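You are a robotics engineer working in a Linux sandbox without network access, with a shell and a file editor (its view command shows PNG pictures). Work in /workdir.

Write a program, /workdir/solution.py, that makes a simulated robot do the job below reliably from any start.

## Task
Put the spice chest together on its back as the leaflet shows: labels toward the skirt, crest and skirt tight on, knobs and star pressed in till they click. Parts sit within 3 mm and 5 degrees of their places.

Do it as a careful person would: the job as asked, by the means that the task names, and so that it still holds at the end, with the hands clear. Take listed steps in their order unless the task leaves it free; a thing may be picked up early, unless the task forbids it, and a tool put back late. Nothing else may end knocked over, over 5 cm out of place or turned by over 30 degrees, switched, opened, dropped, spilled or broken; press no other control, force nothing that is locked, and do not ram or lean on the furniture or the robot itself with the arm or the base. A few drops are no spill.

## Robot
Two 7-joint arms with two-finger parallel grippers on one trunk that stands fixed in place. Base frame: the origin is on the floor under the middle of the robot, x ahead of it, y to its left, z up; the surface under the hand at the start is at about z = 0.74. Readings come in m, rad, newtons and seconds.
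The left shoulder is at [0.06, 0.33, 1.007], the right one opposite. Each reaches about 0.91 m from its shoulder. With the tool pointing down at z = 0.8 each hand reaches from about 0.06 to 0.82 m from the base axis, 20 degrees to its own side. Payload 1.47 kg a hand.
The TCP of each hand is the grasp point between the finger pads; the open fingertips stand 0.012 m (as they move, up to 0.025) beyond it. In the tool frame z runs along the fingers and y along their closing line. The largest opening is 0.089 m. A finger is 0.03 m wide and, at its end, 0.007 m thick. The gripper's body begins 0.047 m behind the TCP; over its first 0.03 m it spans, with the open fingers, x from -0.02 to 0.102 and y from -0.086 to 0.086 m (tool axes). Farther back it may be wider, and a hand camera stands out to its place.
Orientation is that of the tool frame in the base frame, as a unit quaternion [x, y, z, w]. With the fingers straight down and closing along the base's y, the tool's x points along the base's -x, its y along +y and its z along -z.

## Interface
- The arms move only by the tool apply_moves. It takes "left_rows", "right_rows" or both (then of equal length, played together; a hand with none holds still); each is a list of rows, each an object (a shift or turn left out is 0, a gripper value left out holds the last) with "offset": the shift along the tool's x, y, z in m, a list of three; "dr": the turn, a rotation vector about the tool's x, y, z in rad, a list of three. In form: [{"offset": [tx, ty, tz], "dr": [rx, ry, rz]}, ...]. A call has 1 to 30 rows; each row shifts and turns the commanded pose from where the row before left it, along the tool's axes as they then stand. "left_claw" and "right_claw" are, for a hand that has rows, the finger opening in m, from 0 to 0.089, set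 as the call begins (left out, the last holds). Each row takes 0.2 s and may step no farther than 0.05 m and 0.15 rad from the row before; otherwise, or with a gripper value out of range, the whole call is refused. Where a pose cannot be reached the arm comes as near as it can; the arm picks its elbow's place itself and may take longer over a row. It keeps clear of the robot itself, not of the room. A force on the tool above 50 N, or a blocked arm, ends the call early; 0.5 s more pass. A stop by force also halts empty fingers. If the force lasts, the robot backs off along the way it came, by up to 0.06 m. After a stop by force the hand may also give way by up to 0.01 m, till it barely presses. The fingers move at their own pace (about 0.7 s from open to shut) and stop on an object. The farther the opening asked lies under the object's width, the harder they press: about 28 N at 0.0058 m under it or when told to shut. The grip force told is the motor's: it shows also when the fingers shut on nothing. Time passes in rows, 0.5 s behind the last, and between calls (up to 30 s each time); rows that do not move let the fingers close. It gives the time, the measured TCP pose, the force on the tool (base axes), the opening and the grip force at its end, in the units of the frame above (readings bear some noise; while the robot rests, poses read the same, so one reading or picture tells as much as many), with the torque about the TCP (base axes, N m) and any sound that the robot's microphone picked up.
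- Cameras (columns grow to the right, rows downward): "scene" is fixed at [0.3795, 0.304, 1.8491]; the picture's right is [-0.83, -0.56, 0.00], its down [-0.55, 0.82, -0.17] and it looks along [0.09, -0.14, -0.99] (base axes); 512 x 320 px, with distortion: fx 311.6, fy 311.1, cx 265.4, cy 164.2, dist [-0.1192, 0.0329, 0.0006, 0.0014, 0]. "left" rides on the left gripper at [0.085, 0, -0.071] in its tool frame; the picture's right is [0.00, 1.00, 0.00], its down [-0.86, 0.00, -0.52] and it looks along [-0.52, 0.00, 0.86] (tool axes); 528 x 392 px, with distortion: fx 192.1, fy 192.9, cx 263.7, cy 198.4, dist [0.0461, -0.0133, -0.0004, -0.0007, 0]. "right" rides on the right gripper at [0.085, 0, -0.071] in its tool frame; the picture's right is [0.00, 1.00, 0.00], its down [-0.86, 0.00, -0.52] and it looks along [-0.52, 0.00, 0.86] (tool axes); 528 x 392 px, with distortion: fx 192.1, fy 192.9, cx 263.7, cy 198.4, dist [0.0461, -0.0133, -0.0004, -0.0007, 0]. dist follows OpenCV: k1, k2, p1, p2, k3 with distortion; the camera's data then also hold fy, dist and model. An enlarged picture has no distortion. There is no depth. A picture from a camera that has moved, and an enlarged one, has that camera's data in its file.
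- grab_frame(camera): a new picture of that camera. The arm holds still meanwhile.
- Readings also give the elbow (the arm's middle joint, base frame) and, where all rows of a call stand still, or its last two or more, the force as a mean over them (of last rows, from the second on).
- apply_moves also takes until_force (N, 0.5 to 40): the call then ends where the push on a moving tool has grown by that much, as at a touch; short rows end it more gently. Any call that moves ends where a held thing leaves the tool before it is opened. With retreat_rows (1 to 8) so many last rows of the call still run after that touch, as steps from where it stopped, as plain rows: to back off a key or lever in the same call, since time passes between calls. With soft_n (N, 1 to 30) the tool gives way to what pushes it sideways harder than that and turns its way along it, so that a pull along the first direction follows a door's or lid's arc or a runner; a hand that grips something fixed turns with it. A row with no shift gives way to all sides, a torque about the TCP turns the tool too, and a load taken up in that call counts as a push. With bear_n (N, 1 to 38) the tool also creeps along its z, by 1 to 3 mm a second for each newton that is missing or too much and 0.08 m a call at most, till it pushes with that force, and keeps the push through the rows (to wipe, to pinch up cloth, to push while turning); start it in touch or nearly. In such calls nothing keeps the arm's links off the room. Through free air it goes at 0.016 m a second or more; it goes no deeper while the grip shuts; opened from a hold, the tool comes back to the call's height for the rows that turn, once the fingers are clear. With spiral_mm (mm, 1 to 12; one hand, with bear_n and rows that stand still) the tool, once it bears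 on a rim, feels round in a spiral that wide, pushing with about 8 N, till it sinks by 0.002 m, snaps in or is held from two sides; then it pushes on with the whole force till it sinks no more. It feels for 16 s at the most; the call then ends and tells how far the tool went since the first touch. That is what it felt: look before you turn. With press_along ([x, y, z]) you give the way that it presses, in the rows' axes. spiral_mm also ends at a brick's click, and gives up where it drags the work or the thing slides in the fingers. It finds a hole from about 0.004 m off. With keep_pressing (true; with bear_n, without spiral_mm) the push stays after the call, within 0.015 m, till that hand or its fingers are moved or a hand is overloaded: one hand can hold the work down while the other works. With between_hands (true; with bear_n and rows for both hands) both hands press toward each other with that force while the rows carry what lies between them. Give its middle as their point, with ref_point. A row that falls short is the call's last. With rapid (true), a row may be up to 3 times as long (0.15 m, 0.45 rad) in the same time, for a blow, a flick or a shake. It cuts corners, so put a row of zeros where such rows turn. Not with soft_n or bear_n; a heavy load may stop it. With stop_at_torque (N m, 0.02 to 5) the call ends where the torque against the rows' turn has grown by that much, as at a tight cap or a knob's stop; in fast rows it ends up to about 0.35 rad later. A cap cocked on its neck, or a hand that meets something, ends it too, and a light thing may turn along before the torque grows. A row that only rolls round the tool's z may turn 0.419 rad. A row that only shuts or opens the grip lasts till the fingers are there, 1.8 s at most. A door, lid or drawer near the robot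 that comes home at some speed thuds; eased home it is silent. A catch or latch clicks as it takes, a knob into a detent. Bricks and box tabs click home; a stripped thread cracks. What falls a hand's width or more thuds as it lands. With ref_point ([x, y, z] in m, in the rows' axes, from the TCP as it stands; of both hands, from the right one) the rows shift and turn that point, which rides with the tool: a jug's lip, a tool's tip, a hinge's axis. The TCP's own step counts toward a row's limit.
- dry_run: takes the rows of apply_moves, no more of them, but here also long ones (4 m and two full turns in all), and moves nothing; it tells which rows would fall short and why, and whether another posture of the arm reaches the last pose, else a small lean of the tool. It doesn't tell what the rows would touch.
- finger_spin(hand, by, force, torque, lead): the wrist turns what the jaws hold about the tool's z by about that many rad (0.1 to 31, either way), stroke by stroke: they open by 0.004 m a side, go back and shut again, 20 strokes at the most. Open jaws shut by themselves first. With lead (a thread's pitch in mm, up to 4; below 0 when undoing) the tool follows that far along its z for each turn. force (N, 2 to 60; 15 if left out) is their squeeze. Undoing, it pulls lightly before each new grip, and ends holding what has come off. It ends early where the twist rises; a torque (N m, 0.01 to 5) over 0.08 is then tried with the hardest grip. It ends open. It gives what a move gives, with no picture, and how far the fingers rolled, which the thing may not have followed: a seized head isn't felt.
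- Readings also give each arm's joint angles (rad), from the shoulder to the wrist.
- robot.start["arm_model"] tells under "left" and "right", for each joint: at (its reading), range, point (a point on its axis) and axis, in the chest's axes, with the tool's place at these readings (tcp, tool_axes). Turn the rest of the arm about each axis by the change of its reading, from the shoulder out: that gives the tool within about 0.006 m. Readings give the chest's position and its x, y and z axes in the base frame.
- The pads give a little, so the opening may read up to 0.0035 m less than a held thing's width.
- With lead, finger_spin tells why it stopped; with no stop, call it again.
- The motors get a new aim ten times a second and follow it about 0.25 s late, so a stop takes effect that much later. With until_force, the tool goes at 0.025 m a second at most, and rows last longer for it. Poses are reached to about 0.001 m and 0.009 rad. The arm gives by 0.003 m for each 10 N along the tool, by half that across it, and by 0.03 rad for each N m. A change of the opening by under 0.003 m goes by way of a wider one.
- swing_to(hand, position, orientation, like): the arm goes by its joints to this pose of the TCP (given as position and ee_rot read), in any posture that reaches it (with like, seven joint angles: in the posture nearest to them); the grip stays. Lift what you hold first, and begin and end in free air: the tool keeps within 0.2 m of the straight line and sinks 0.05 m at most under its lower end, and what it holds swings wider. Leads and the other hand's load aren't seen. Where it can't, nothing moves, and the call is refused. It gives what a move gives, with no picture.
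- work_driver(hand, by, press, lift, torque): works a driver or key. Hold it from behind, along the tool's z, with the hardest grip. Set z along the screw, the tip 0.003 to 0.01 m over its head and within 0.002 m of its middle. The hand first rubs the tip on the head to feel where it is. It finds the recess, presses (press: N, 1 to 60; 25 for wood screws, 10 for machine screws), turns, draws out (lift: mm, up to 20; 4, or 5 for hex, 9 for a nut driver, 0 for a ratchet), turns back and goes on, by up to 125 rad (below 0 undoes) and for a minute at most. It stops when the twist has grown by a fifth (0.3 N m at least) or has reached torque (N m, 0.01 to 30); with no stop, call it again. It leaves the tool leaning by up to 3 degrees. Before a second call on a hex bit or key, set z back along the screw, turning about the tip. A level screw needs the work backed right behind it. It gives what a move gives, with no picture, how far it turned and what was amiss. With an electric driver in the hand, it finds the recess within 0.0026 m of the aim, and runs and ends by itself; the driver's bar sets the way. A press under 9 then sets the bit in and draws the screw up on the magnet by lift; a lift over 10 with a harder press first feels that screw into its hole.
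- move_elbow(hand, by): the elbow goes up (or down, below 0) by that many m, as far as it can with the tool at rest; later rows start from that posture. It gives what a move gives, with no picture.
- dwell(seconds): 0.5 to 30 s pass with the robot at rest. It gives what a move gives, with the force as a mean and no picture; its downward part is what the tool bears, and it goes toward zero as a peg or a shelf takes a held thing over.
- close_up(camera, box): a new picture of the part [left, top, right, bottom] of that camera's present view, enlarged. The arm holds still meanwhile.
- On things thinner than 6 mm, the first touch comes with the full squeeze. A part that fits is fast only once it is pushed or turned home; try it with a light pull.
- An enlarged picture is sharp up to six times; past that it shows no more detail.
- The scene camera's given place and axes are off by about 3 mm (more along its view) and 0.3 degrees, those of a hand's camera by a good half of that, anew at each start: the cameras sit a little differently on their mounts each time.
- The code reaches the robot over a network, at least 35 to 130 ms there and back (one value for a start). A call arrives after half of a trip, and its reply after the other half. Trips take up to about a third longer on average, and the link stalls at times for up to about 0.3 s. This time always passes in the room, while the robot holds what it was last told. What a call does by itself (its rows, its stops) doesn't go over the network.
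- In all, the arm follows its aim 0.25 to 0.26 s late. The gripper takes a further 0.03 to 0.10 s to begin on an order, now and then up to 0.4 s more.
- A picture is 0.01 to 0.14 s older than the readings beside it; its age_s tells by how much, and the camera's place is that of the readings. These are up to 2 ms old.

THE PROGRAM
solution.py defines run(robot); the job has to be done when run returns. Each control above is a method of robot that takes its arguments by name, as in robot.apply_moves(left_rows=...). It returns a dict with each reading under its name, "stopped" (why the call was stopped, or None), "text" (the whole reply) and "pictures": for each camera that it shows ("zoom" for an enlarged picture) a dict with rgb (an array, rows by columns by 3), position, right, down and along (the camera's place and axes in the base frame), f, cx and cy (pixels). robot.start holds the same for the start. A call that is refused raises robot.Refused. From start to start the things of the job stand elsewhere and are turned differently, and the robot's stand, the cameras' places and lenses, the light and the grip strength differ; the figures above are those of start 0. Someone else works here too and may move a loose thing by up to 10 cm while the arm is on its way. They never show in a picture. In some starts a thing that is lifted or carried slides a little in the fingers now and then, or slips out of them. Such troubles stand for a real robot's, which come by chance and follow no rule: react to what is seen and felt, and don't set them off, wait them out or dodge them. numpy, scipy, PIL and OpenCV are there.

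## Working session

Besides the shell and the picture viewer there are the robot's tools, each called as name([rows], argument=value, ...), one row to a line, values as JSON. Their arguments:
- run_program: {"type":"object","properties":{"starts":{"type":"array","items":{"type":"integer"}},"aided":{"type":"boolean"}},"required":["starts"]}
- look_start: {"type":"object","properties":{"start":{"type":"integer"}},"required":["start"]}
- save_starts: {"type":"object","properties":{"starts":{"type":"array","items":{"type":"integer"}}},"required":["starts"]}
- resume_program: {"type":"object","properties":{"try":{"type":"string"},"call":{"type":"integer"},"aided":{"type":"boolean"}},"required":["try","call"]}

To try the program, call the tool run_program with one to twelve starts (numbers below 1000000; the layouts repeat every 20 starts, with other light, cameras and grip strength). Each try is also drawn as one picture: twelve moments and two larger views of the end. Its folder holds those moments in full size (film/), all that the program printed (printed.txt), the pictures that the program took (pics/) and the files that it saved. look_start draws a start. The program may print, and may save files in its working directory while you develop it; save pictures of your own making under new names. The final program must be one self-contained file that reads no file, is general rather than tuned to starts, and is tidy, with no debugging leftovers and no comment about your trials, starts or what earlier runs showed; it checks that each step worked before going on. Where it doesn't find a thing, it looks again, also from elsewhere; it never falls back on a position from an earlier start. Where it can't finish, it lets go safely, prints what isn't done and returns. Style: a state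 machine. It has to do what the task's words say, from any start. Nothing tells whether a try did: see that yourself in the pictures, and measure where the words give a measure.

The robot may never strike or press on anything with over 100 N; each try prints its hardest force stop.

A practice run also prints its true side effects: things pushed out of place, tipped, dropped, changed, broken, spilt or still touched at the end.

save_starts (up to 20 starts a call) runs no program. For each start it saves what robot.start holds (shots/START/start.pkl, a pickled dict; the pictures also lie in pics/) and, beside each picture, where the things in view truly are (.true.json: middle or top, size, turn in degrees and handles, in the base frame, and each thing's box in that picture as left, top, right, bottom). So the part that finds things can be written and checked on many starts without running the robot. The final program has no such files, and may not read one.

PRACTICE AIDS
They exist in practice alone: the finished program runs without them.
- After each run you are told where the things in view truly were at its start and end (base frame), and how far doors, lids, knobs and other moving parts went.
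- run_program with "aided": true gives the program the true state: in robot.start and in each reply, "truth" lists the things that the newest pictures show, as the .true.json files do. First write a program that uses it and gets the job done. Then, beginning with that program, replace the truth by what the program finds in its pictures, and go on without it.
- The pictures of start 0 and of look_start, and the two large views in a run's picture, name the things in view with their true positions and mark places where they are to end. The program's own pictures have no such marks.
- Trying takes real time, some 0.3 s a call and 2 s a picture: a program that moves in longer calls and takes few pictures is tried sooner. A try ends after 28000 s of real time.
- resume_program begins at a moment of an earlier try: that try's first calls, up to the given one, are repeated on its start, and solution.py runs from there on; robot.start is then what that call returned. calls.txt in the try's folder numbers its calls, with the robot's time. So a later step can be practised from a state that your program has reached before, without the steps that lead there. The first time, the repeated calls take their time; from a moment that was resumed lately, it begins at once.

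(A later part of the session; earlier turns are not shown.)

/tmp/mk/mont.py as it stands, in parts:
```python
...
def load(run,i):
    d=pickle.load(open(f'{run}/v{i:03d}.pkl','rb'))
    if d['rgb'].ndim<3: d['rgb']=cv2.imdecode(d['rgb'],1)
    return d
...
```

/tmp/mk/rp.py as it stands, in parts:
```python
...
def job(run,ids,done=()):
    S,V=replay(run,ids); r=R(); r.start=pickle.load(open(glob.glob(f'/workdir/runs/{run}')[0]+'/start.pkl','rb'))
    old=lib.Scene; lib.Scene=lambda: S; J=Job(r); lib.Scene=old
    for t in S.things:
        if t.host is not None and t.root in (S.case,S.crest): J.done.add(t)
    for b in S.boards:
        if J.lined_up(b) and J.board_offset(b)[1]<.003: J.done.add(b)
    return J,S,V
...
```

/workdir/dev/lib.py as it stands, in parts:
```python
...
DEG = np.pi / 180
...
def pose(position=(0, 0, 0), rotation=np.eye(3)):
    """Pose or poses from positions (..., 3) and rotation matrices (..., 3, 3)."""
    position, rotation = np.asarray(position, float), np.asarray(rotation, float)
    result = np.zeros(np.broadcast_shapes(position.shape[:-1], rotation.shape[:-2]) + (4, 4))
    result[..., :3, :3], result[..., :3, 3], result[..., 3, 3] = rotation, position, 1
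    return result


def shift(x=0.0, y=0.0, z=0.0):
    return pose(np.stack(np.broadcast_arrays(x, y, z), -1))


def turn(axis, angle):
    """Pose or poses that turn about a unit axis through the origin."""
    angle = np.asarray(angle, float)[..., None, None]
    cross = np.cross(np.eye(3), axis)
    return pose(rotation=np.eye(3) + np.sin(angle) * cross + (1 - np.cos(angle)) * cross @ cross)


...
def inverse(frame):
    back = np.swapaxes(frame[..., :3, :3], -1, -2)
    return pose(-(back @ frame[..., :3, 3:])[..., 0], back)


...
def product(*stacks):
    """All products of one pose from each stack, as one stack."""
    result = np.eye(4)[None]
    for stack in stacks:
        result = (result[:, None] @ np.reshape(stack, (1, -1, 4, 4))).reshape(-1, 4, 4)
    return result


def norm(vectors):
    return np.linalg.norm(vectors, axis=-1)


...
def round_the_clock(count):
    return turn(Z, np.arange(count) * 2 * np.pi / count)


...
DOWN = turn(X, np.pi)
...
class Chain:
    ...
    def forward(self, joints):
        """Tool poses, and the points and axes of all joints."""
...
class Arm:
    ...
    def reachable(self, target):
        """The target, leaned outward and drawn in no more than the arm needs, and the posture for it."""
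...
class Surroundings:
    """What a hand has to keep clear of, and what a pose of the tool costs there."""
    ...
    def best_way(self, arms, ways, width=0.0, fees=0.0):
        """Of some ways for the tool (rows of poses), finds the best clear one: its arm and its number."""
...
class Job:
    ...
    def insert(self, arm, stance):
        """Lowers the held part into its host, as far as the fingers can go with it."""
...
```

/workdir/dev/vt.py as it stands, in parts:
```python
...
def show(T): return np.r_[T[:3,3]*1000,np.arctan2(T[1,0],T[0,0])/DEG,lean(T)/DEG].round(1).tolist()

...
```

```bash
cd /workdir; for s in 180 183 186 188 190 198; do echo "== $s"; grep -E "star|SKEWED|END|snap|pop|SETBACK" runs/029_start$s/log.txt | grep -v -E "first hunt|APPROACH|CARRY|trk star" | sed -e 's/stopped in row.*heard/heard/' | cut -c1-110; done; grep -n -B8 -A6 -E "above 50|50 N|overload" runs/029_start188/log.txt | cut -c1-220
```

```text
== 180
[ 115 c66] GRIP star l tool (520.2 61.4 777.6 60.9 0.0) lift 0.00 open 52.90 cost 0.10 table 
[ 128 c73]     hand star v 22 ok 0.86 0.73 (0.0 -0.2 0.1 -0.1 0.1 -0.6) lean 0.24
[ 128 c73]     SKEWED
[ 128 c74] PLACE star l tool (597.7 219.0 785.2 -11.1 0.1) lift 0.00 open 44.90 cost 0.00 crest GOAL
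[ 140 c78]     . apply l 3  ['heard: snap'] F (0.4 -0.8 1.2) T (1.0 0.6 0.0) w 38.00 off (0.2 -0.3 -0.1)
[ 148 c86]     fit star v 26 ok 0.78 0.73 (-0.4 0.1 0.6 0.2 -0.2 6.4)
[ 148 c86] END None
[ 148 c86] STOP star
== 183
[ 123 c66] GRIP star l tool (392.7 -24.4 777.6 108.3 0.0) lift 0.00 open 52.90 cost 0.10 table 
[ 136 c73]     hand star v 22 ok 0.85 0.67 (0.0 -0.3 0.2 -0.0 0.2 -0.2) lean 0.10
[ 136 c73]     SKEWED
[ 136 c74] PLACE star l tool (598.1 154.3 786.5 -11.4 0.2) lift 0.00 open 44.90 cost 0.00 crest GOAL
[ 150 c82]     fit star v 25 ok 0.84 0.45 (0.4 0.3 2.6 -0.1 0.8 5.9)
[ 157 c87]     fit star v 27 ok 0.81 0.79 (-0.1 0.2 2.4 0.5 -0.4 5.8)
[ 157 c87] SETBACK star : it is not in its place
[ 157 c87] SEARCH star
[ 163 c91]     found star (600.0 153.0 752.7 -156.1 6.7)
[ 163 c91]     fit star v 29 ok 0.82 0.80 (-0.3 -0.1 3.4 0.4 0.7 5.3)
[ 174 c94]     now star (599.8 151.3 752.4 59.9 0.0)
[ 174 c94] GRIP star l tool (600.2 153.3 786.5 -12.1 0.0) lift 0.00 open 52.90 cost 0.00 table 
[ 181 c100]     hand star v 31 ok 0.85 0.74 (-0.9 -0.2 -1.6 0.0 0.3 1.1) lean 0.22
[ 181 c101] PLACE star l tool (600.5 152.8 784.4 -19.1 0.3) lift 0.00 open 44.90 cost 0.00 crest GOAL
[ 186 c103]     . apply l 7  ['heard: snap'] F (0.9 2.2 1.4) T (-0.4 0.1 -0.1) w 37.70 off (0.1 -0.2 0.7)
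[ 195 c111]     fit star v 35 ok 0.82 0.80 (-0.4 0.1 1.9 0.5 0.2 -0.2)
[ 195 c111] END 0.00
[ 195 c111] STOP star
== 186
[ 100 c53] GRIP star l tool (660.4 -50.1 774.3 41.8 0.0) lift 0.00 open 52.90 cost 0.56 table 
[ 112 c60]     hand star v 19 ok 0.85 0.66 (0.0 -0.3 -0.3 -0.0 0.2 0.2) lean 0.08
[ 112 c60]     SKEWED
[ 112 c61] PLACE star l tool (589.5 366.6 782.6 82.6 0.2) lift 0.00 open 44.90 cost 0.00 crest GOAL
[ 126 c69]     fit star v 22 ok 0.85 0.75 (0.4 0.5 2.5 0.2 0.5 5.6)
[ 133 c74]     fit star v 24 ok 0.76 0.80 (0.4 0.4 2.8 -0.2 -1.0 5.9)
[ 133 c74] SETBACK star : it is not in its place
[ 133 c74] SEARCH star
[ 140 c78]     found star (590.1 368.7 752.6 -132.8 6.9)
[ 140 c78]     fit star v 26 ok 0.79 0.81 (-0.4 0.4 3.5 0.9 0.1 5.9)
[ 149 c81]     now star (592.6 368.4 752.2 82.2 0.0)
[ 149 c81] GRIP star l tool (590.7 368.6 786.3 82.2 0.0) lift 0.00 open 52.90 cost 0.00 table 
[ 157 c87]     hand star v 28 ok 0.84 0.73 (-0.7 -0.3 -1.8 0.0 -0.1 0.7) lean 0.20
[ 157 c88] PLACE star l tool (590.0 369.3 783.9 76.1 0.1) lift 0.00 open 44.90 cost 0.00 crest GOAL
[ 161 c90]     . apply l 7  ['heard: snap'] F (0.8 1.0 3.1) T (-0.9 0.1 0.4) w 37.80 off (-0.2 0.3 0.5)
[ 170 c98]     fit star v 32 ok 0.76 0.77 (0.4 0.3 2.1 -0.3 -0.7 0.3)
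[ 170 c98] END 0.00
[ 170 c98] STOP star
== 188
[ 198 c121] GRIP star r tool (467.3 -341.9 776.4 -64.6 30.0) lift 0.00 open 54.90 cost 0.67 table 
[ 215 c130]     hand star v 37 ok 0.84 0.86 (0.2 -0.5 0.6 0.4 0.7 -1.3) lean 0.93
[ 215 c130]     SKEWED
[ 215 c131] PLACE star r tool (571.0 197.9 784.2 97.5 29.5) lift 2.89 open 46.90 cost 0.15 crest GOAL
[ 222 c137]     fit star v 40 ok 0.78 0.81 (-0.3 1.1 6.0 0.1 0.5 4.6)
[ 230 c143] SETBACK star : the left arm was stopped: stopped (left hand): the force on the tool passed its lim
[ 230 c143] RECOVER star
[ 231 c144] SEARCH star
[ 238 c148] PRESS star
[ 244 c152]     . apply l 11 heard: snap', 'stops so far: 1, the hardest at 50 N'] F (0.7 -1.0 0.3) T (0.4 0.0
[ 254 c160]     fit star v 47 ok 0.79 0.76 (0.3 -0.0 2.2 0.9 -0.0 4.4)
[ 254 c160] END 0.00
[ 254 c160] STOP star
== 190
[ 125 c68] GRIP star l tool (378.3 340.7 773.9 67.3 0.0) lift 0.00 open 52.90 cost 0.12 table 
[ 138 c75]     hand star v 22 ok 0.88 0.65 (0.1 -0.4 0.2 -0.0 0.1 0.0) lean 0.22
[ 138 c75]     SKEWED
[ 138 c76] PLACE star l tool (613.3 178.5 781.5 -27.1 0.2) lift 0.04 open 44.90 cost 0.00 crest GOAL
[ 152 c84]     fit star v 25 ok 0.88 0.54 (0.1 -0.0 2.1 -0.0 0.4 5.6)
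[ 158 c89]     fit star v 27 ok 0.83 0.75 (-0.2 -0.0 2.1 -0.0 -0.2 5.6)
[ 158 c89] SETBACK star : it is not in its place
[ 158 c89] SEARCH star
[ 166 c93]     found star (615.1 176.6 750.0 -98.8 6.2)
[ 166 c93]     fit star v 29 ok 0.84 0.68 (-0.1 -0.1 1.7 0.2 0.1 5.4)
[ 173 c96]     now star (612.5 176.2 749.8 44.7 0.0)
[ 173 c96] GRIP star l tool (613.4 177.9 783.9 -27.3 0.0) lift 0.00 open 52.90 cost 0.00 table 
[ 181 c102]     hand star v 31 ok 0.87 0.63 (0.1 -0.3 -0.0 -0.0 0.2 -0.6) lean 0.39
[ 181 c103] PLACE star l tool (614.0 177.9 781.5 -32.5 0.2) lift 0.32 open 44.90 cost 0.12 crest GOAL
[ 195 c109]     . apply l 1  ['heard: snap'] F (0.2 0.5 -0.3) T (0.2 -0.1 0.1) w 44.90 off (-0.4 1.4 -0.5)
[ 203 c116]     fit star v 36 ok 0.82 0.71 (-0.2 -0.0 0.3 0.1 -0.2 -0.6)
[ 203 c116] END 0.00
[ 203 c116] STOP star
== 198
[ 150 c82] GRIP star l tool (470.1 -205.3 774.1 178.8 0.0) lift 0.00 open 52.90 cost 0.12 table 
[ 171 c91]     hand star v 25 ok 0.83 0.75 (2.3 0.7 3.2 -0.1 -0.3 -0.2) lean 0.52
[ 178 c96]     hand star v 27 ok 0.85 0.78 (-0.7 0.1 0.7 -0.1 0.1 -0.1) lean 0.08
[ 178 c97] PLACE star l tool (541.3 -73.7 780.0 108.1 0.2) lift 3.57 open 52.90 cost 1.04 peg board 
[ 185 c103]     fit star v 30 ok 0.86 0.90 (-0.2 0.2 0.5 0.4 -0.6 -1.8)
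[ 188 c106]     fit star v 31 ok 0.85 0.83 (-0.3 0.1 -0.0 0.0 -0.0 -2.0)
[ 188 c106] GRIP star l tool (538.5 -75.0 783.9 70.0 0.0) lift 0.00 open 52.90 cost 0.00 table 
[ 198 c113]     hand star v 32 ok 0.89 0.74 (-0.4 -0.5 0.6 0.1 0.2 -0.4) lean 0.16
[ 198 c113]     SKEWED
[ 198 c114] PLACE star l tool (594.7 287.7 783.1 93.3 0.2) lift 0.00 open 44.90 cost 0.00 crest GOAL
[ 212 c122]     fit star v 35 ok 0.89 0.76 (0.1 0.2 1.9 -0.2 0.4 5.2)
[ 220 c127]     fit star v 37 ok 0.80 0.78 (-0.1 0.6 2.9 -0.2 -0.6 5.2)
[ 220 c127] SETBACK star : it is not in its place
[ 220 c127] SEARCH star
[ 226 c131]     found star (596.5 288.3 752.5 92.5 2.4)
[ 226 c131]     fit star v 39 ok 0.84 0.73 (-0.2 0.4 3.3 0.9 -0.0 5.0)
[ 237 c134]     now star (596.1 285.9 752.3 21.0 0.0)
[ 237 c134] GRIP star l tool (594.1 285.8 786.5 -87.0 0.0) lift 0.00 open 52.90 cost 0.00 table 
[ 254 c143]     hand star v 41 ok 0.84 0.72 (0.8 0.8 -1.6 -0.0 -0.4 -1.0) lean 0.42
[ 254 c144] PLACE star l tool (597.4 288.8 784.9 124.2 0.4) lift 0.00 open 44.90 cost 0.12 crest GOAL
[ 267 c152]     fit star v 44 ok 0.90 0.81 (-0.1 -0.2 1.3 -0.1 -0.5 -0.3)
[ 267 c152] PRESS star
[ 274 c157]     . apply l 11 heard: snap'] F (0.3 0.1 0.5) T (0.0 -0.1 0.0) w 0.10 off (596.1 286.8 792.6)
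[ 282 c165]     fit star v 48 ok 0.81 0.76 (-0.2 0.1 1.8 0.1 1.1 -0.3)
[ 282 c165] END 0.00
[ 282 c165] STOP star
89-[ 215 c130]     SKEWED
90-[ 215 c131]     trk crest v 38 ok 0.85 0.86 (0.2 -0.7 -0.1 -0.0 -0.0 0.0)
91-[ 215 c131] PLACE star r tool (571.0 197.9 784.2 97.5 29.5) lift 2.89 open 46.90 cost 0.15 crest GOAL
92-[ 218 c132]     . apply r 7   F (0.3 0.6 0.1) T (0.1 0.1 0.3) w 40.00 off (-0.0 -0.0 9.5)
93-[ 219 c133]     . apply r 5   F (-0.1 2.4 0.3) T (0.4 -0.4 0.1) w 40.00 off (-0.2 0.6 3.2)
94-[ 219 c134]     fit crest v 39 ok 0.81 0.84 (-0.3 -0.5 0.0 -0.0 -0.0 0.0)
95-[ 222 c137]     trk crest v 40 ok 0.70 0.83 (-0.0 -0.2 -0.0 -0.0 -0.0 0.1)
96-[ 222 c137]     fit star v 40 ok 0.78 0.81 (-0.3 1.1 6.0 0.1 0.5 4.6)
97:[ 230 c143]     . swing l 0 stopped (left hand): the force on the tool passed its limit at 50 N (t ['stops so far: 1, the hardest at 50 N'] F (-1.9 -0.7 3.6) T (0.2 0.7 0.1) w 0.00 off (-101.1 143.5 -17.4)
98:[ 230 c143] SETBACK star : the left arm was stopped: stopped (left hand): the force on the tool passed its limit at 50 N (the readings are from after the stop); the commanded pose is now the measured one
99-[ 230 c143] RECOVER star
100:[ 231 c144]     . apply l 3  ['stops so far: 1, the hardest at 50 N'] F (-0.2 -0.4 0.1) T (-0.3 -0.4 0.2) w 0.00 off (-100.2 142.4 32.8)
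101-[ 231 c144] SEARCH star
102:[ 233 c145]     . swing l 0  ['stops so far: 1, the hardest at 50 N'] F (0.5 -0.5 0.7) T (0.0 0.4 -0.2) w 0.00 off (-10.9 -1.8 138.2)
103:[ 238 c147]     . swing l 0  ['stops so far: 1, the hardest at 50 N'] F (0.4 -0.1 0.3) T (-0.3 0.2 0.4) w 0.00 off (11.9 3.4 138.3)
104-[ 238 c148] PRESS star
105:[ 240 c149]     . apply l 6  ['stops so far: 1, the hardest at 50 N'] F (-0.2 0.1 -0.1) T (-0.3 0.1 0.0) w 0.00 off (571.3 193.2 822.7)
106-[ 240 c150]     trk crest v 44 ok 0.73 0.80 (-0.6 0.1 -0.1 -0.0 0.0 -0.1)
107:[ 242 c151]     . apply l 4  ['stops so far: 1, the hardest at 50 N'] F (-0.3 0.1 0.4) T (0.0 0.2 -0.1) w 0.00 off (570.8 193.4 804.7)
108:[ 244 c152]     . apply l 11 stopped in row 7 (left hand): the force on the tool changed by as much ['heard: snap', 'stops so far: 1, the hardest at 50 N'] F (0.7 -1.0 0.3) T (0.4 0.0 0.1) w 0.00 off (571.1 193.2 792
109:[ 245 c153]     . apply l 2  ['stops so far: 1, the hardest at 50 N'] F (0.0 0.5 -0.6) T (0.1 0.2 0.0) w 0.00 off (571.3 192.8 826.7)
110:[ 246 c154]     . apply l 1  ['stops so far: 1, the hardest at 50 N'] F (-0.1 0.2 -0.2) T (0.3 0.1 -0.2) w 43.80 off (571.4 192.7 827.1)
111-[ 246 c155]     trk crest v 45 ok 0.70 0.75 (0.5 0.6 -0.1 -0.0 -0.0 0.5)
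112:[ 247 c156]     . apply l 2  ['stops so far: 1, the hardest at 50 N'] F (0.1 -0.1 0.0) T (0.2 0.2 -0.2) w 43.80 off (1.4 -5.2 64.5)
113:[ 248 c157]     . apply l 3  ['stops so far: 1, the hardest at 50 N'] F (-0.1 0.2 -0.1) T (-0.3 -0.3 0.1) w 43.80 off (28.1 12.2 69.2)
114:[ 254 c159]     . swing l 0  ['stops so far: 1, the hardest at 50 N'] F (-0.6 -0.3 0.3) T (-0.1 -0.1 0.0) w 43.80 off (-14.1 -29.8 69.1)
115-[ 254 c160]     fit star v 47 ok 0.79 0.76 (0.3 -0.0 2.2 0.9 -0.0 4.4)
116-[ 254 c160] END 0.00
117-[ 254 c160] STOP star
118:[ 256 c161]     . swing l 0  ['stops so far: 1, the hardest at 50 N'] F (-0.3 -0.5 0.5) T (0.3 0.0 0.5) w 43.80 off (-270.2 301.5 316.2)
119-[ 256 c161] cpu 36.83 wall 399.30
```

```bash
cd /workdir; sed -n 138,147p runs/029_start188/calls.txt | cut -c1-420; cat src/50_arm.py | sed -n 1,189p
```

```text
138 222.8 s apply_moves
139 224.2 s apply_moves
140 224.2 s grab_frame
141 225.0 s apply_moves
142 227.3 s swing_to
143 229.9 s swing_to
144 231.0 s apply_moves
145 233.3 s swing_to
146 233.4 s grab_frame
147 238.0 s swing_to


# ---------------------------------------------------------------------------------------------
# The robot
# ---------------------------------------------------------------------------------------------

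class Setback(Exception):
    """A step didn't go as it should; the state machine takes stock and tries again."""


class Arm:
    """One arm: its latest readings, the pose that it was last told to take, and its plain moves."""

    WIDEST = 0.089
    ROW_TIME = 0.2

    def __init__(self, rig, side, start):
        self.rig, self.side = rig, side
        self.chain = Chain(start, side)
        self.lens = Lens()
        self.load = self.hold = None
        self.read(start)
        self.aim = self.tool
        self.mounts = [inverse(self.tool) @ View(start['pictures'][side], self.lens).given]
        self.mount = self.mounts[0]

    def read(self, reply):
        side = self.side
        self.tool = pose(reply[side + '_position'], Rotation.from_quat(reply[side + '_ee_rot']).as_matrix())
        self.joints = np.array(reply[side + '_joint angles'])
        self.width = reply[side + '_grip_width']
        self.force = np.array(reply[side + '_ft_force'])
        self.torque = np.array(reply[side + '_torque'])
        self.carry_along()

    def carry_along(self):
        if self.load:
            self.load.put(self.tool @ inverse(self.hold.tool))

    def take(self, thing, hold):
        """Notes what is held now, and how; with None, that nothing is."""
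        if self.load:
            self.load.held = False
        self.load, self.hold = thing, hold
        if thing:
            thing.held = thing.handled = True
            self.carry_along()

    def feels(self, width):
        """Whether the fingers have closed on something that wide."""
        return max(width - 4.5 * MM, 2 * MM) < self.width < width + 3.5 * MM

    def reachable(self, target):
        """The target, leaned outward and drawn in no more than the arm needs, and the posture for it."""
        outward = unit((target[:3, 3] - self.chain.shoulder) * (1, 1, 0))
        steps = np.arange(24)
        tried = (pose(target[:3, 3] - np.outer(np.maximum(steps - 9, 0) * 0.012, outward))
                 @ turn(np.cross(outward, Z), np.minimum(steps, 9) * 1.5 * DEG) @ pose(rotation=target[:3, :3]))
        joints, good = self.chain.solve(tried)
        if not good.any():
            return target, joints[0]
        return tried[good.argmax()], joints[good.argmax()]

    def line(self, targets, speed, turning=0.6):
        """The poses, one for each row, on the straight way to the target, or from target to target."""
        path = self.aim[None]
        for target in np.reshape(targets, (-1, 4, 4)):
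            step = untwist(inverse(path[-1]) @ target)
            count = max(1, int(np.ceil(max(norm(step[:3]) / speed, norm(step[3:]) / turning) / self.ROW_TIME)))
            path = np.r_[path, path[-1] @ twist(np.outer(np.arange(1, count + 1) / count, step))]
        return path[1:]

    def play(self, path, claw=None, **options):
        """Goes through the poses. Tells why it was stopped, if it was."""
        if claw is not None:
            options[self.side + '_claw'] = float(np.clip(claw, 0, self.WIDEST))
        for first in range(0, len(path), 30):
            poses = np.concatenate([[self.aim], path[first:first + 30]])
            steps = untwist(inverse(poses[:-1]) @ poses[1:]).round(7)
            rows = [{'offset': step[:3].tolist(), 'dr': step[3:].tolist()} for step in steps]
            reply = self.rig.call('apply_moves', **{self.side + '_rows': rows}, **options)
            self.aim = self.tool if reply['stopped'] or 'out of reach' in reply['text'] else poses[-1]
            distance, angle = apart(self.aim, poses[-1])
            if reply['stopped'] or distance > 5 * MM or angle > 0.04:
                return reply['stopped'] or 'out of reach'
        return None

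    def glide(self, target, speed=0.1, claw=None):
        """Goes straight through free air."""
        stopped = self.play(self.line(target, speed), claw)
        if stopped:
            raise Setback(f'the {self.side} arm was stopped: {stopped}')

    def feel(self, target, force, speed=0.025, claw=None):
        """Goes straight and slowly till it meets that force. Tells whether it was stopped."""
        return bool(self.play(self.line(target, speed, 0.3), claw, until_force=force))

    def rise(self, height):
        self.glide(self.reachable(raised(self.aim, height))[0])

    def rock(self, goal, axes, size):
        """Goes to a pose close by in a sway that dies away, so that an edge finds its way past a rim.

        The sway's size is one number, or one for each of the axes.
        """
        share = np.arange(1, 31) / 30
        sway = np.sin(np.outer(share, [10 * np.pi, 8 * np.pi, 0])) * size * np.minimum(4 * (1 - share), 1)[:, None]
        rest = np.outer(np.maximum(1 - 1.3 * share, 0), self.aim[:3, 3] - goal[:3, 3])
        self.play(pose(sway @ axes.T + rest) @ goal, until_force=18)

    def grip(self, width):
        self.play(self.aim[None], claw=width)

    def swing(self, target, joints):
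        """Goes by the joints. Tells whether the robot took the order."""
        orientation = Rotation.from_matrix(target[:3, :3]).as_quat()
        try:
            reply = self.rig.call('swing_to', hand=self.side, position=target[:3, 3].tolist(),
                                  orientation=orientation.tolist(), like=joints.tolist())
        except self.rig.robot.Refused:
            return False
        self.aim = self.tool if reply['stopped'] else target
        if reply['stopped']:
            raise Setback(f'the {self.side} arm was stopped: {reply["stopped"]}')
        return True

    def sweep(self, target, joints):
        """Goes the way of a swing, but by rows and gently, as far as the arm follows them."""
        path = self.chain.forward(np.linspace(self.joints, joints, 12)[1:-1])[0]
        stopped = self.play(self.line([*path, target], 0.2))
        if stopped not in (None, 'out of reach'):
            raise Setback(f'the {self.side} arm was stopped: {stopped}')

    def view(self, picture):
        """A view from a picture of this hand's camera, whose place tells the tool's pose more finely."""
        view = View(picture, self.lens)
        if len(self.mounts) < 30:
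            self.mounts.append(inverse(self.tool) @ view.given)
            self.mount = self.mounts[0] @ twist(untwist(inverse(self.mounts[0]) @ np.array(self.mounts)).mean(0))
        self.tool = view.given @ inverse(self.mount)
        self.carry_along()
        view.hands = [(Hand.at(arm.width), arm.tool) for arm in self.rig.arms]
        view.loads = {arm.load: arm.load.frame for arm in self.rig.arms if arm.load}
        return view

    def look(self, points=None):
        """A new view; enlarged round the points, if that is worth while."""
        if points is not None:
            whole = View(self.rig.start['pictures'][self.side], self.lens)
            whole.given = self.tool @ self.mount
            pixels, inside = whole.project(np.reshape(points, (-1, 3)))
            if inside.any():
                pixels = np.clip(pixels, 0, whole.size)
                half = max(np.max((np.ptp(pixels, axis=0) / 2 + 8) / whole.size), 0.13) * whole.size
                if half[0] < 0.42 * whole.size[0]:
                    middle = np.clip((pixels.min(0) + pixels.max(0)) / 2, half, whole.size - half)
                    corners = np.r_[middle - half, middle + half].round().astype(int).tolist()
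                    return self.view(self.rig.robot.close_up(camera=self.side, box=corners)['pictures']['zoom'])
        return self.view(self.rig.robot.grab_frame(camera=self.side)['pictures'][self.side])


class Rig:
    """The robot with its two arms."""

    def __init__(self, robot):
        self.robot, self.start = robot, robot.start
        self.sounds, self.active = [], None
        self.arms = self.left, self.right = [Arm(self, side, robot.start) for side in ('left', 'right')]

    def call(self, control, **arguments):
        reply = getattr(self.robot, control)(**arguments)
        for arm in self.arms:
            arm.read(reply)
        for line in reply['text'].splitlines():
            if line.startswith('heard'):
                self.sounds += re.findall(r'snap|click|pop', line)
        return reply

    @property
    def holder(self):
        return next((arm for arm in self.arms if arm.load), None)

    @property
    def lookers(self):
        """The arms that may go and look: a hand that holds something is not sent aside for the other."""
        return [self.holder] if self.holder else self.arms

    def other(self, arm):
        return self.right if arm is self.left else self.left
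```

```bash
cd /workdir; sed -n 1,135p src/65_planner.py; cat src/20_kinematics.py
```

```text
# ---------------------------------------------------------------------------------------------
# Planning: which arm takes a part in which grip, and where it puts it down on the way
# ---------------------------------------------------------------------------------------------

GRIP_ROOM, TIGHT_ROOM = 15 * MM, 7 * MM     # how much wider than a part the fingers open
NO_WAY = 20.0                               # costs are counted in moves of a part; this many mean never
BOARD_GAPS = np.array([40, 43, 46, 50]) * MM
CASE_ZONE = ((-114, -77, -9), (114, 77, 99))    # zones are boxes in the case's frame, in millimetres


@dataclass(eq=False)
class Spot:
    """A pose for a part, in its host's frame if it has one."""
    local: np.ndarray
    host: Thing = None
    depth: float = 0.0          # how deep the part goes into the host
    drop: float = 0.0           # how far above this pose it may be let go
    cost: float = 0.0
    room: float = TIGHT_ROOM
    open_side: tuple = (0, 0, 0)    # the side from which the hand's camera sees the host best
    reach: float = Chain.WRIST_REACH
    giver: Arm = None           # the arm that holds the part out to the other one here

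    @property
    def frame(self):
        return self.host.frame @ self.local if self.host else self.local

    def way_out(self, distance):
        """The shift that takes a part up from here."""
        return pose(distance * (self.frame[:3, 2] if self.depth else Z))


@dataclass
class Stance:
    """How an arm stands to take a part from a spot, or to leave it there."""
    arm: Arm
    grip: Grip
    spot: Spot
    twin: np.ndarray
    lift: float                 # how far above the spot the fingers have to stop
    cost: float

    @property
    def tool(self):
        return self.spot.frame @ self.twin @ self.grip.tool

    @property
    def opening(self):
        return min(self.grip.width + self.spot.room, Arm.WIDEST)


class Surroundings:
    """What a hand has to keep clear of, and what a pose of the tool costs there."""

    def __init__(self, scene, but=()):
        heights = scene.heights(but)
        self.close, self.near = Relief.grown(heights, 2 * MM), Relief.grown(heights, 6 * MM)
        self.unknown = scene.unknown

    @staticmethod
    def strain(arm, tools):
        """Costs of tool poses for an arm, going by the poses alone."""
        slant, roll, stretch = lean(tools @ DOWN), np.abs(tools[..., 2, 1]), arm.chain.stretch(tools)
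        cost = 0.35 * slant ** 2 + 0.4 * slant ** 4 + 8 * np.maximum(stretch - 0.94, 0)
        cost += 0.3 * np.maximum(-tools[..., 2, 0], 0) + 5 * roll * (roll > 0.25)
        return np.where((slant < 78 * DEG) & (stretch < 1.03) & (roll < 0.85), cost, np.inf)

    @staticmethod
    def detour(arm, tools):
        """Small costs for poses that are far from where the tool is now."""
        distance, angle = apart(tools, arm.aim)
        return 0.02 * (distance + angle) + 0.05 * ((distance > 0.12) | (angle > 0.2))

    def clearance(self, tools, width, opening):
        """How far the hand has to be lifted from each pose to be clear, and the cost of cramped ones."""
        hand = Hand.at(opening)
        fingers = place(tools, hand.finger_points + (fingertip(width) - fingertip(opening)) * Z)
        palm = place(tools, hand.palm_points)
        lift = np.maximum(Relief.depth(self.close, fingers) + 1 * MM, Relief.depth(self.near, palm) + 4 * MM)
        cramped = Relief.depth(self.near, fingers) > np.maximum(lift, 0) + 2 * MM
        trespass = np.maximum(Relief.depth(self.unknown, fingers), Relief.depth(self.unknown, palm) + 10 * MM)
        return np.maximum(lift, 0), 0.12 * cramped + 30 * np.maximum(trespass, 0)

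    def reaches(self, arm, tools, reach=Chain.WRIST_REACH):
        """Which poses an arm can take with its wrist clear."""
        joints, good = arm.chain.solve(tools, reach)
        return good & (Relief.depth(self.near, arm.chain.under_wrist(joints)) < -15 * MM)

    def best_way(self, arms, ways, width=0.0, fees=0.0):
        """Of some ways for the tool (rows of poses), finds the best clear one: its arm and its number."""
        lift, cramped = self.clearance(ways, width, width)
        cramped[lift > 0] = np.inf
        costs = np.array([(self.strain(arm, ways) + self.detour(arm, ways) + cramped).mean(-1) for arm in arms]) + fees
        for arm, row in zip(arms, costs):
            if arm.load:
                load = place(ways @ inverse(arm.hold.tool), arm.load.shape.edges[:, 0])
                row[Relief.depth(np.maximum(self.near, self.unknown), load).max(-1) > -20 * MM] = np.inf
            tried = np.argsort(row)[:30]
            good = self.reaches(arm, ways[tried].reshape(-1, 4, 4)).reshape(len(tried), -1).all(-1)
            row[np.setdiff1d(np.arange(len(row)), tried[good])] = np.inf
        if np.isinf(costs.min()):
            raise Setback('no hand gets there')
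        side, index = np.unravel_index(costs.argmin(), costs.shape)
        return arms[side], index


class Routes:
    """All ways to bring a part from its starts, or from the hand that holds it, over stops to its goals.

    Costs have the axes spot, twin, grip and arm. They begin as rough ones; clearance and reach are only
    worked out round the cheapest route, again and again, till that route is sound.
    """

    def __init__(self, part, arms, surroundings, starts, stops, goals, shunned):
        self.part, self.arms, self.surroundings = part, arms, surroundings
        self.spots = [*starts, *stops, *goals]
        self.is_start = np.arange(len(self.spots)) < len(starts)
        self.is_goal = np.arange(len(self.spots)) >= len(starts) + len(stops)
        self.holder = next((arm for arm in arms if arm.load is part), None)
        self.grips = [*part.kind.grips] + ([self.holder.hold] if self.holder else [])
        self.leeway = np.r_[np.zeros(len(part.kind.grips)), 3 * MM]     # for the grip that a hand already has
        frames = np.array([spot.frame for spot in self.spots])
        self.tools = frames[:, None, None] @ (part.kind.twins[:, None] @ np.array([grip.tool for grip in self.grips]))
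        costs = np.stack([surroundings.strain(arm, self.tools) for arm in arms], -1)
        for i, spot in enumerate(self.spots):
            if spot.giver:
                spanning = np.array([grip.width > 0.03 for grip in self.grips])
                costs[i] = np.inf
                costs[i, spanning & (lean(self.tools[i] @ DOWN) < 60 * DEG), arms.index(spot.giver)] = 0
        for i, grip in enumerate(self.grips):
            costs[:, :, i] += np.array([grip.cost + shunned[grip, arm] for arm in arms]) / 2
            lowest = place(self.tools[:, :, i], Hand.at(grip.width).corners)[..., 2].min(-1)
            costs[:, :, i][lowest < TABLE - self.leeway[i]] = np.inf


# ---------------------------------------------------------------------------------------------
# Kinematics
# ---------------------------------------------------------------------------------------------

class Chain:
    """Forward and inverse kinematics of one arm, for stacks of postures or poses."""

    JOINT_MARGIN = 0.15
    WRIST_REACH, FULL_REACH = 0.638, 0.6475     # from shoulder to wrist: with a margin, and stretched out
    UNDER_WRIST = MM * np.array([(x, y, -62) for x in range(-60, 61, 20) for y in range(-60, 61, 20)
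                                 if np.hypot(x, y) < 65])

    def __init__(self, start, side):
        model = start['arm_model'][side]
        chest = pose(start['chest position'], np.transpose(start['chest axes']))
        self.at = np.array(model['at'])
        self.limits = np.array(model['range']).T
        self.points = place(chest, np.array(model['point']))
        self.axes = unit(rotate(chest, np.array(model['axis'])))
        axes = Rotation.from_matrix(np.transpose(model['tool_axes'])).as_matrix()
        self.tool = chest @ pose(model['tcp'], axes)
        self.shoulder = self.points[0]
        self.sense = np.sign(self.axes[0, 2])

    def forward(self, joints):
        """Tool poses, and the points and axes of all joints."""
        frame, points, axes = np.eye(4), [], []
        for i, (point, axis) in enumerate(zip(self.points, self.axes)):
            frame = frame @ pose(point) @ turn(axis, joints[..., i] - self.at[i]) @ pose(-point)
            points.append(frame[..., :3, :3] @ point + frame[..., :3, 3])
            axes.append(frame[..., :3, :3] @ axis)
        return frame @ self.tool, np.stack(points, -2), np.stack(axes, -2)

    def under_wrist(self, joints):
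        """Points on the underside of the wrist, which hangs low when the tool leans outward."""
        return self.forward(joints)[1][..., 5, None, :] + self.UNDER_WRIST

    def stretch(self, tools):
        """Rough distance from the shoulder to the wrist, as a share of what the arm can span."""
        along = tools[..., :3, 2]
        flange = tools[..., :3, 3] - 0.247 * along - self.shoulder
        forearm = unit(flange) - 0.35 * Z
        outward = unit(forearm - np.sum(forearm * along, -1, keepdims=True) * along)
        return norm(flange - 0.076 * outward) / self.WRIST_REACH

    def solve(self, tools, reach=WRIST_REACH):
        """Postures with the elbow up for a stack of tool poses, and which of them are good."""
        offset = tools[:, :3, 3] - self.shoulder
        azimuth = np.arctan2(offset[:, 1], offset[:, 0])
        side = tools[:, :3, 1]
        yaw = np.arctan2(side[:, 0], -side[:, 1])
        outward = np.sum(tools[:, :2, 2] * unit(offset[:, :2]), -1)
        joints = np.zeros((len(tools), 7))
        joints[:, 0] = self.sense * azimuth
        joints[:, 3] = 1.2
        joints[:, 5] = 1.2 - 1.5 * np.arcsin(np.clip(outward, -1, 1))
        joints[:, 6] = -self.sense * wrap(yaw - azimuth)
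        upright = np.array([0, 0, 0.5, 0, 0.15, 0, 0])
        for step in range(22):
            tool, points, axes = self.forward(joints)
            spin = untwist(tools @ inverse(tool))[:, 3:]
            error = np.concatenate([tools[:, :3, 3] - tool[:, :3, 3], 0.3 * spin], -1)
            rows = np.concatenate([np.cross(axes, tool[:, None, :3, 3] - points), 0.3 * axes], -1)
            columns = np.swapaxes(rows, 1, 2)
            pull = -upright * joints * (step < 16)
            wanted = error[..., None] - columns @ pull[..., None]
            change = pull + (rows @ np.linalg.solve(columns @ rows + 1e-4 * np.eye(6), wanted))[..., 0]
            joints += change / np.maximum(1, np.abs(change).max(-1, keepdims=True) / 0.4)
        joints[:, 6] = wrap(joints[:, 6])
        inside = (joints > self.limits[0] + self.JOINT_MARGIN) & (joints < self.limits[1] - self.JOINT_MARGIN)
        span = norm(points[:, 4] - self.shoulder)
        good = (inside.all(-1) & (norm(error) < 0.5 * MM) & (span < reach) & (span > 0.19)
                & (np.abs(joints[:, 2]) < 0.9) & (np.abs(joints[:, 4]) < 1.9))
        return joints, good
```

```bash
cd /workdir; cat dev/vt.py; cat dev/rp.py | head -50; ls runs/029_start188 | head -8; sed -n 40,88p runs/029_start188/log.txt | grep -E "GRIP|PLACE|PUSH|swing|SETB" | cut -c1-150
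```

```text
from lib import *
import pickle,time,glob,cv2
from mont import load,mont
from shots import start,truth,div
HB={}
def hand_body(w):
    k=round(w,3)
    if k not in HB: HB[k]=Body(finger_solids(k)+palm_solids())
    return HB[k]
def views_of(run,ids,lens):
    V=[]
    for i in ids:
        d=load(run,i); s=d['state']; rb=[(hand_body(s[h+'_grip_width']),pose(s[h+'_position'],Rotation.from_quat(s[h+'_ee_rot']).as_matrix())) for h in ('left','right')]
        v=View(d,lens[d['cam']]); v.hands=rb; v.truth=d.get('truth'); v.id=i; v.cam=d['cam']; V.append(v)
    return V
def draw(im,view,shape,frame,others=(),col=(255,0,0),k=1):
    p=Sight(view,list(others)).edge_profiles(shape,frame,.002)
    if p is None: return im
    uv,ins=view.project(p.points)
    for (u,v),o in zip(uv,p.outline): cv2.circle(im,(int((u*k+(k-1)/2)*16),int((v*k+(k-1)/2)*16)),14,col if o else (0,255,255),-1,cv2.LINE_AA,4)
    return im
def big(view,k=1,gamma=0.7):
    im=(255*(view.rgb/255.)**gamma).astype(np.uint8)
    return cv2.resize(im,None,fx=k,fy=k,interpolation=cv2.INTER_CUBIC)
PAINT=np.array([(90,140,190),(20,20,20),(220,160,80),(255,0,0),(255,255,0),(0,200,0),(0,0,255),(255,240,200),(120,60,20),(255,255,255),(255,0,255)],np.uint8)
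def classes(view):
    a=AGREEMENT[view.bins()][...,:-1]; c=a.argmax(-1); c[a.max(-1)<0.2]=len(PAINT)-1; return PAINT[c]
def learn(lens,V):
    for h in lens:
        for tol in (0.15,0.08,0.05):
            lens[h].table=np.median(np.concatenate([v.table_tones(lens[h].table,tol) for v in V if v.cam==h]),0)
CREST=[(0,55.5),(5,55),(10,53.7),(20,49),(40,35),(50,29),(60,25),(68,24),(80,26.3),(102.6,31.2)]
SKIRT=[(0,32.7),(5,31.3),(15,24.5),(20,22),(27,21),(40,22.3),(60,26.5),(80,32),(92,34.3),(102.6,35)]
def true_pose(t):
    n=t['name']; T=shift(t['centre'][0],t['centre'][1],TABLE)@turn(Z,t['yaw']*DEG)
    if 'divider' in n: T=raised(T,.008)
    if 'crest' in n: T=T@shift(y=-.0228)
    if 'skirt' in n: T=T@shift(y=-.0125)
    return T

def run_dir(n): return {0:'/workdir/runs/013_start0',14:'/workdir/runs/008_start14'}.get(n,f'/workdir/runs/014_start{n}')
def survey(run):
    import os
    lens={'left':Lens(),'right':Lens()}; V=views_of(run,range(1,11),lens)
    f=run+'/lens.pkl'
    if os.path.exists(f):
        for h,(e,t) in pickle.load(open(f,'rb')).items(): lens[h].error,lens[h].table=e,t
    else:
        for h in lens: calibrate(lens[h],[v for v in V if v.cam==h])
        pickle.dump({h:(l.error,l.table) for h,l in lens.items()},open(f,'wb'))
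    return V,lens
def show(T): return np.r_[T[:3,3]*1000,np.arctan2(T[1,0],T[0,0])/DEG,lean(T)/DEG].round(1).tolist()

def plan_view(S,marks=()):
    """top view: x up, y left"""
    H=S.heights(); im=np.full(H.shape+(3,),40,np.uint8); im[S.bare]=(110,130,150)
    im[...,0]=np.where(S.unknown>TABLE+.01,np.clip(60+(S.unknown-TABLE)*600,0,255),im[...,0])
    m=H>TABLE; im[m]=cv2.applyColorMap(np.uint8(np.clip((H-TABLE)/.09*255,0,255)),cv2.COLORMAP_JET)[m][:,::-1]
    for sh in ((.06,.33),(.06,-.33)):
        r,c=Relief.cells(np.array(sh)); cv2.circle(im,(int(c),int(r)),360,(255,255,255),1)
    for p in marks:
        r,c=Relief.cells(np.array(p)); cv2.circle(im,(int(c),int(r)),3,(255,0,255),-1)
    return np.ascontiguousarray(im[60:500,130:790][::-1,::-1])

def replay(run,ids):
    """Scene as believed at the last of these views, and the views"""
    run=glob.glob(f'/workdir/runs/{run}')[0] if not run.startswith('/') else run
    S=Scene(); d=pickle.load(open(run+'/scene1.pkl','rb')); S.bare,S.unknown=d['bare'],d['unknown']; S.off_table=Relief.inside(Relief.inside(~S.bare)>.03)
    V=[]
    for i in ids:
        d=load(run,i); v=View(d,Lens(*d['lens'])); s=d['state']; v.id=i; v.truth=d['truth']
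        v.tools={h:pose(s[h+'_position'],Rotation.from_quat(s[h+'_ee_rot']).as_matrix()) for h in('left','right')}; v.tool=v.tools[d['cam']]
        v.hands=[(Hand.at(s[h+'_grip_width']),v.tools[h]) for h in('left','right')]; V.append(v)
        v.loads={t:l for t,(l,h,held) in zip(S.things,d['things']) if held}
    for t,(l,h,held) in zip(S.things,d['things']): t.put(l,None if h is None else S.things[h]); t.held=held
    return S,V
def overlay(S,v,k=1,only=None,gamma=.7):
    im=big(v,k,gamma)
    for t in only or [t for t in S.things if t.host is None and t.frame is not None]:
        p=S.sights(t,[v])[0].edge_profiles(t.shape,t.frame,.002)
        if p is not None:
            for (u,w),o in zip(v.project(p.points)[0],p.outline): cv2.circle(im,(int((u*k+(k-1)/2)*16),int((w*k+(k-1)/2)*16)),12,(255,0,0) if o else (0,255,255),-1,cv2.LINE_AA,4)
    return im

def first_survey(run):
    """scene after the first survey, and its views with the learnt lenses"""
    run=glob.glob(f'/workdir/runs/{run}')[0] if not run.startswith('/') else run
    S,V=replay(run,range(1,13)); lens={}
    for i in range(12,len(glob.glob(run+'/v*.pkl'))):
        x=pickle.load(open(f'{run}/v{i:03d}.pkl','rb')); lens.setdefault(x['cam'],Lens(*x['lens']))
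        if len(lens)==2: break
    if len(lens)<2: return None,None
    for k,v in enumerate(V[:11]): v.lens=lens['left' if k<6 else 'right']
    return S,V[:11]
"""job(run, view id): a Job with the scene as believed at that view"""
import os; os.environ['OMP_NUM_THREADS']='1'
from vt import *
import lib
class R:
    class Refused(Exception): pass
def job(run,ids,done=()):
    S,V=replay(run,ids); r=R(); r.start=pickle.load(open(glob.glob(f'/workdir/runs/{run}')[0]+'/start.pkl','rb'))
    old=lib.Scene; lib.Scene=lambda: S; J=Job(r); lib.Scene=old
    for t in S.things:
        if t.host is not None and t.root in (S.case,S.crest): J.done.add(t)
    for b in S.boards:
        if J.lined_up(b) and J.board_offset(b)[1]<.003: J.done.add(b)
    return J,S,V
def st(s): return s and (s.arm.side,show(s.tool@DOWN),'lift',round(s.lift*1000),'cost',round(s.cost,2))
calls.txt
film
film.png
log.txt
pics
printed.txt
scene1.pkl
solution.py
[ 126 c69] PLACE case l tool (571.9 162.1 795.3 -0.1 0.5) lift 0.00 open 21.80 cost 0.00 table GOAL
[ 133 c76] GRIP knob l tool (569.3 217.8 778.0 -18.5 15.0) lift 0.00 open 34.10 cost 20.13 table 
[ 145 c84] PLACE knob l tool (560.4 -189.5 787.5 -30.0 14.7) lift 0.11 open 34.10 cost 20.03 peg board 
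[ 158 c94] GRIP crest l tool (633.6 286.2 767.8 -87.6 0.0) lift 0.00 open 46.20 cost 1.25 table 
[ 170 c102] PLACE crest l tool (665.7 234.9 767.3 0.2 0.2) lift 0.00 open 38.20 cost 0.05 case GOAL
[ 175 c106] PUSH crest
[ 198 c121] GRIP star r tool (467.3 -341.9 776.4 -64.6 30.0) lift 0.00 open 54.90 cost 0.67 table 
[ 212 c127]     loaded swing (0.5 -0.2 -0.7 -0.0 0.9 0.0 -0.5) (0.0 0.0)
```

```bash
cd /workdir/dev; cat > /tmp/t.py <<'EOF'
import sys; sys.path.insert(0,'/workdir/dev')
from rp import *
np.set_printoptions(precision=2,suppress=True,linewidth=160)
J,S,V=job('029_start188',[40])
for a in J.rig.arms:
    a.aim=a.tool=V[0].tools[a.side]; a.joints=a.reachable(a.aim)[1]; print(a.side,show(a.aim),a.joints)
J.rig.left.width=0
point=S.star.middle; distance=.18
cameras = product(pose(point), round_the_clock(12), DOWN, turn(Y, np.radians([-15, 0, 20, 40, 60])),shift(z=-distance), turn(Y, -10 * DEG), turn(Z, np.pi / 2))
for k in range(2):
    tools = cameras @ inverse(J.rig.left.mount)
    arm,i=Surroundings(S).best_way(J.rig.arms,tools[:,None],.06)
    print(arm.side,show(tools[i]@DOWN), show(cameras[i]))
    t,q=arm.reachable(tools[i]); print(q)
    P=arm.chain.forward(np.linspace(arm.joints,q,13))[0]
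    for p in P: print('   ',show(p@DOWN))
    arm.aim=t
    cameras = cameras[norm(cameras[:, :3, 3] - cameras[i][:3, 3]) > 0.45 * distance]
for i in (41,42,43):
    d=load('/workdir/runs/029_start188',i); s=d['state']; h=d['cam']; print(i,h,d['time'],show(pose(s[h+'_position'],Rotation.from_quat(s[h+'_ee_rot']).as_matrix())@DOWN))
EOF
python /tmp/t.py
```

```text
left [300.0, 500.0, 1100.4, 40.0, 179.7] [-0.61 -0.61  0.    2.2  -0.    1.55  0.08]
right [570.9, 197.1, 826.5, 97.5, 150.7] [ 0.62  0.9   0.13  1.25  0.47  0.76 -1.31]
right [572.4, 141.0, 842.3, 90.0, 21.1] [572.4, 195.0, 938.5, -0.0, 170.0]
[ 0.61  0.75  0.09  1.41  0.33  0.78 -1.12]
    [570.9, 197.1, 826.5, 97.5, 29.3]
    [571.1, 192.7, 827.8, 96.9, 28.6]
    [571.3, 188.3, 829.1, 96.3, 27.9]
    [571.4, 183.8, 830.4, 95.7, 27.2]
    [571.6, 179.3, 831.7, 95.0, 26.5]
    [571.7, 174.7, 833.0, 94.4, 25.8]
    [571.9, 170.0, 834.3, 93.8, 25.2]
    [572.0, 165.3, 835.6, 93.2, 24.5]
    [572.1, 160.5, 837.0, 92.5, 23.8]
    [572.2, 155.7, 838.3, 91.9, 23.1]
    [572.3, 150.9, 839.6, 91.3, 22.5]
    [572.3, 146.0, 841.0, 90.6, 21.8]
    [572.4, 141.0, 842.3, 90.0, 21.1]
left [489.9, 242.6, 788.0, -30.0, 61.1] [472.2, 252.9, 896.4, -120.0, 150.0]
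[-0.01  0.73 -0.11  2.71 -0.59 -1.35 -0.11]
    [300.0, 500.0, 1100.4, 40.0, 0.3]
    [350.8, 530.8, 1067.0, 35.9, 5.7]
    [399.9, 550.3, 1031.8, 30.6, 11.2]
    [446.2, 557.4, 995.4, 24.2, 16.4]
    [488.2, 551.7, 958.7, 16.9, 21.4]
    [524.0, 533.4, 922.5, 8.9, 26.0]
    [551.5, 503.5, 887.8, 0.7, 30.4]
    [568.8, 464.1, 856.0, -7.4, 34.8]
    [574.5, 418.1, 828.6, -15.1, 39.2]
    [568.3, 369.1, 807.0, -21.8, 43.9]
    [550.7, 321.0, 792.6, -27.1, 49.2]
    [523.7, 277.7, 786.3, -30.2, 54.9]
    [489.9, 242.6, 788.0, -30.0, 61.1]
41 right 224.2 [573.2, 140.2, 842.3, 89.9, 21.2]
42 left 233.3 [560.1, 195.7, 922.6, 0.1, 6.3]
43 left 238.0 [583.1, 200.6, 922.4, -150.0, 6.1]
```

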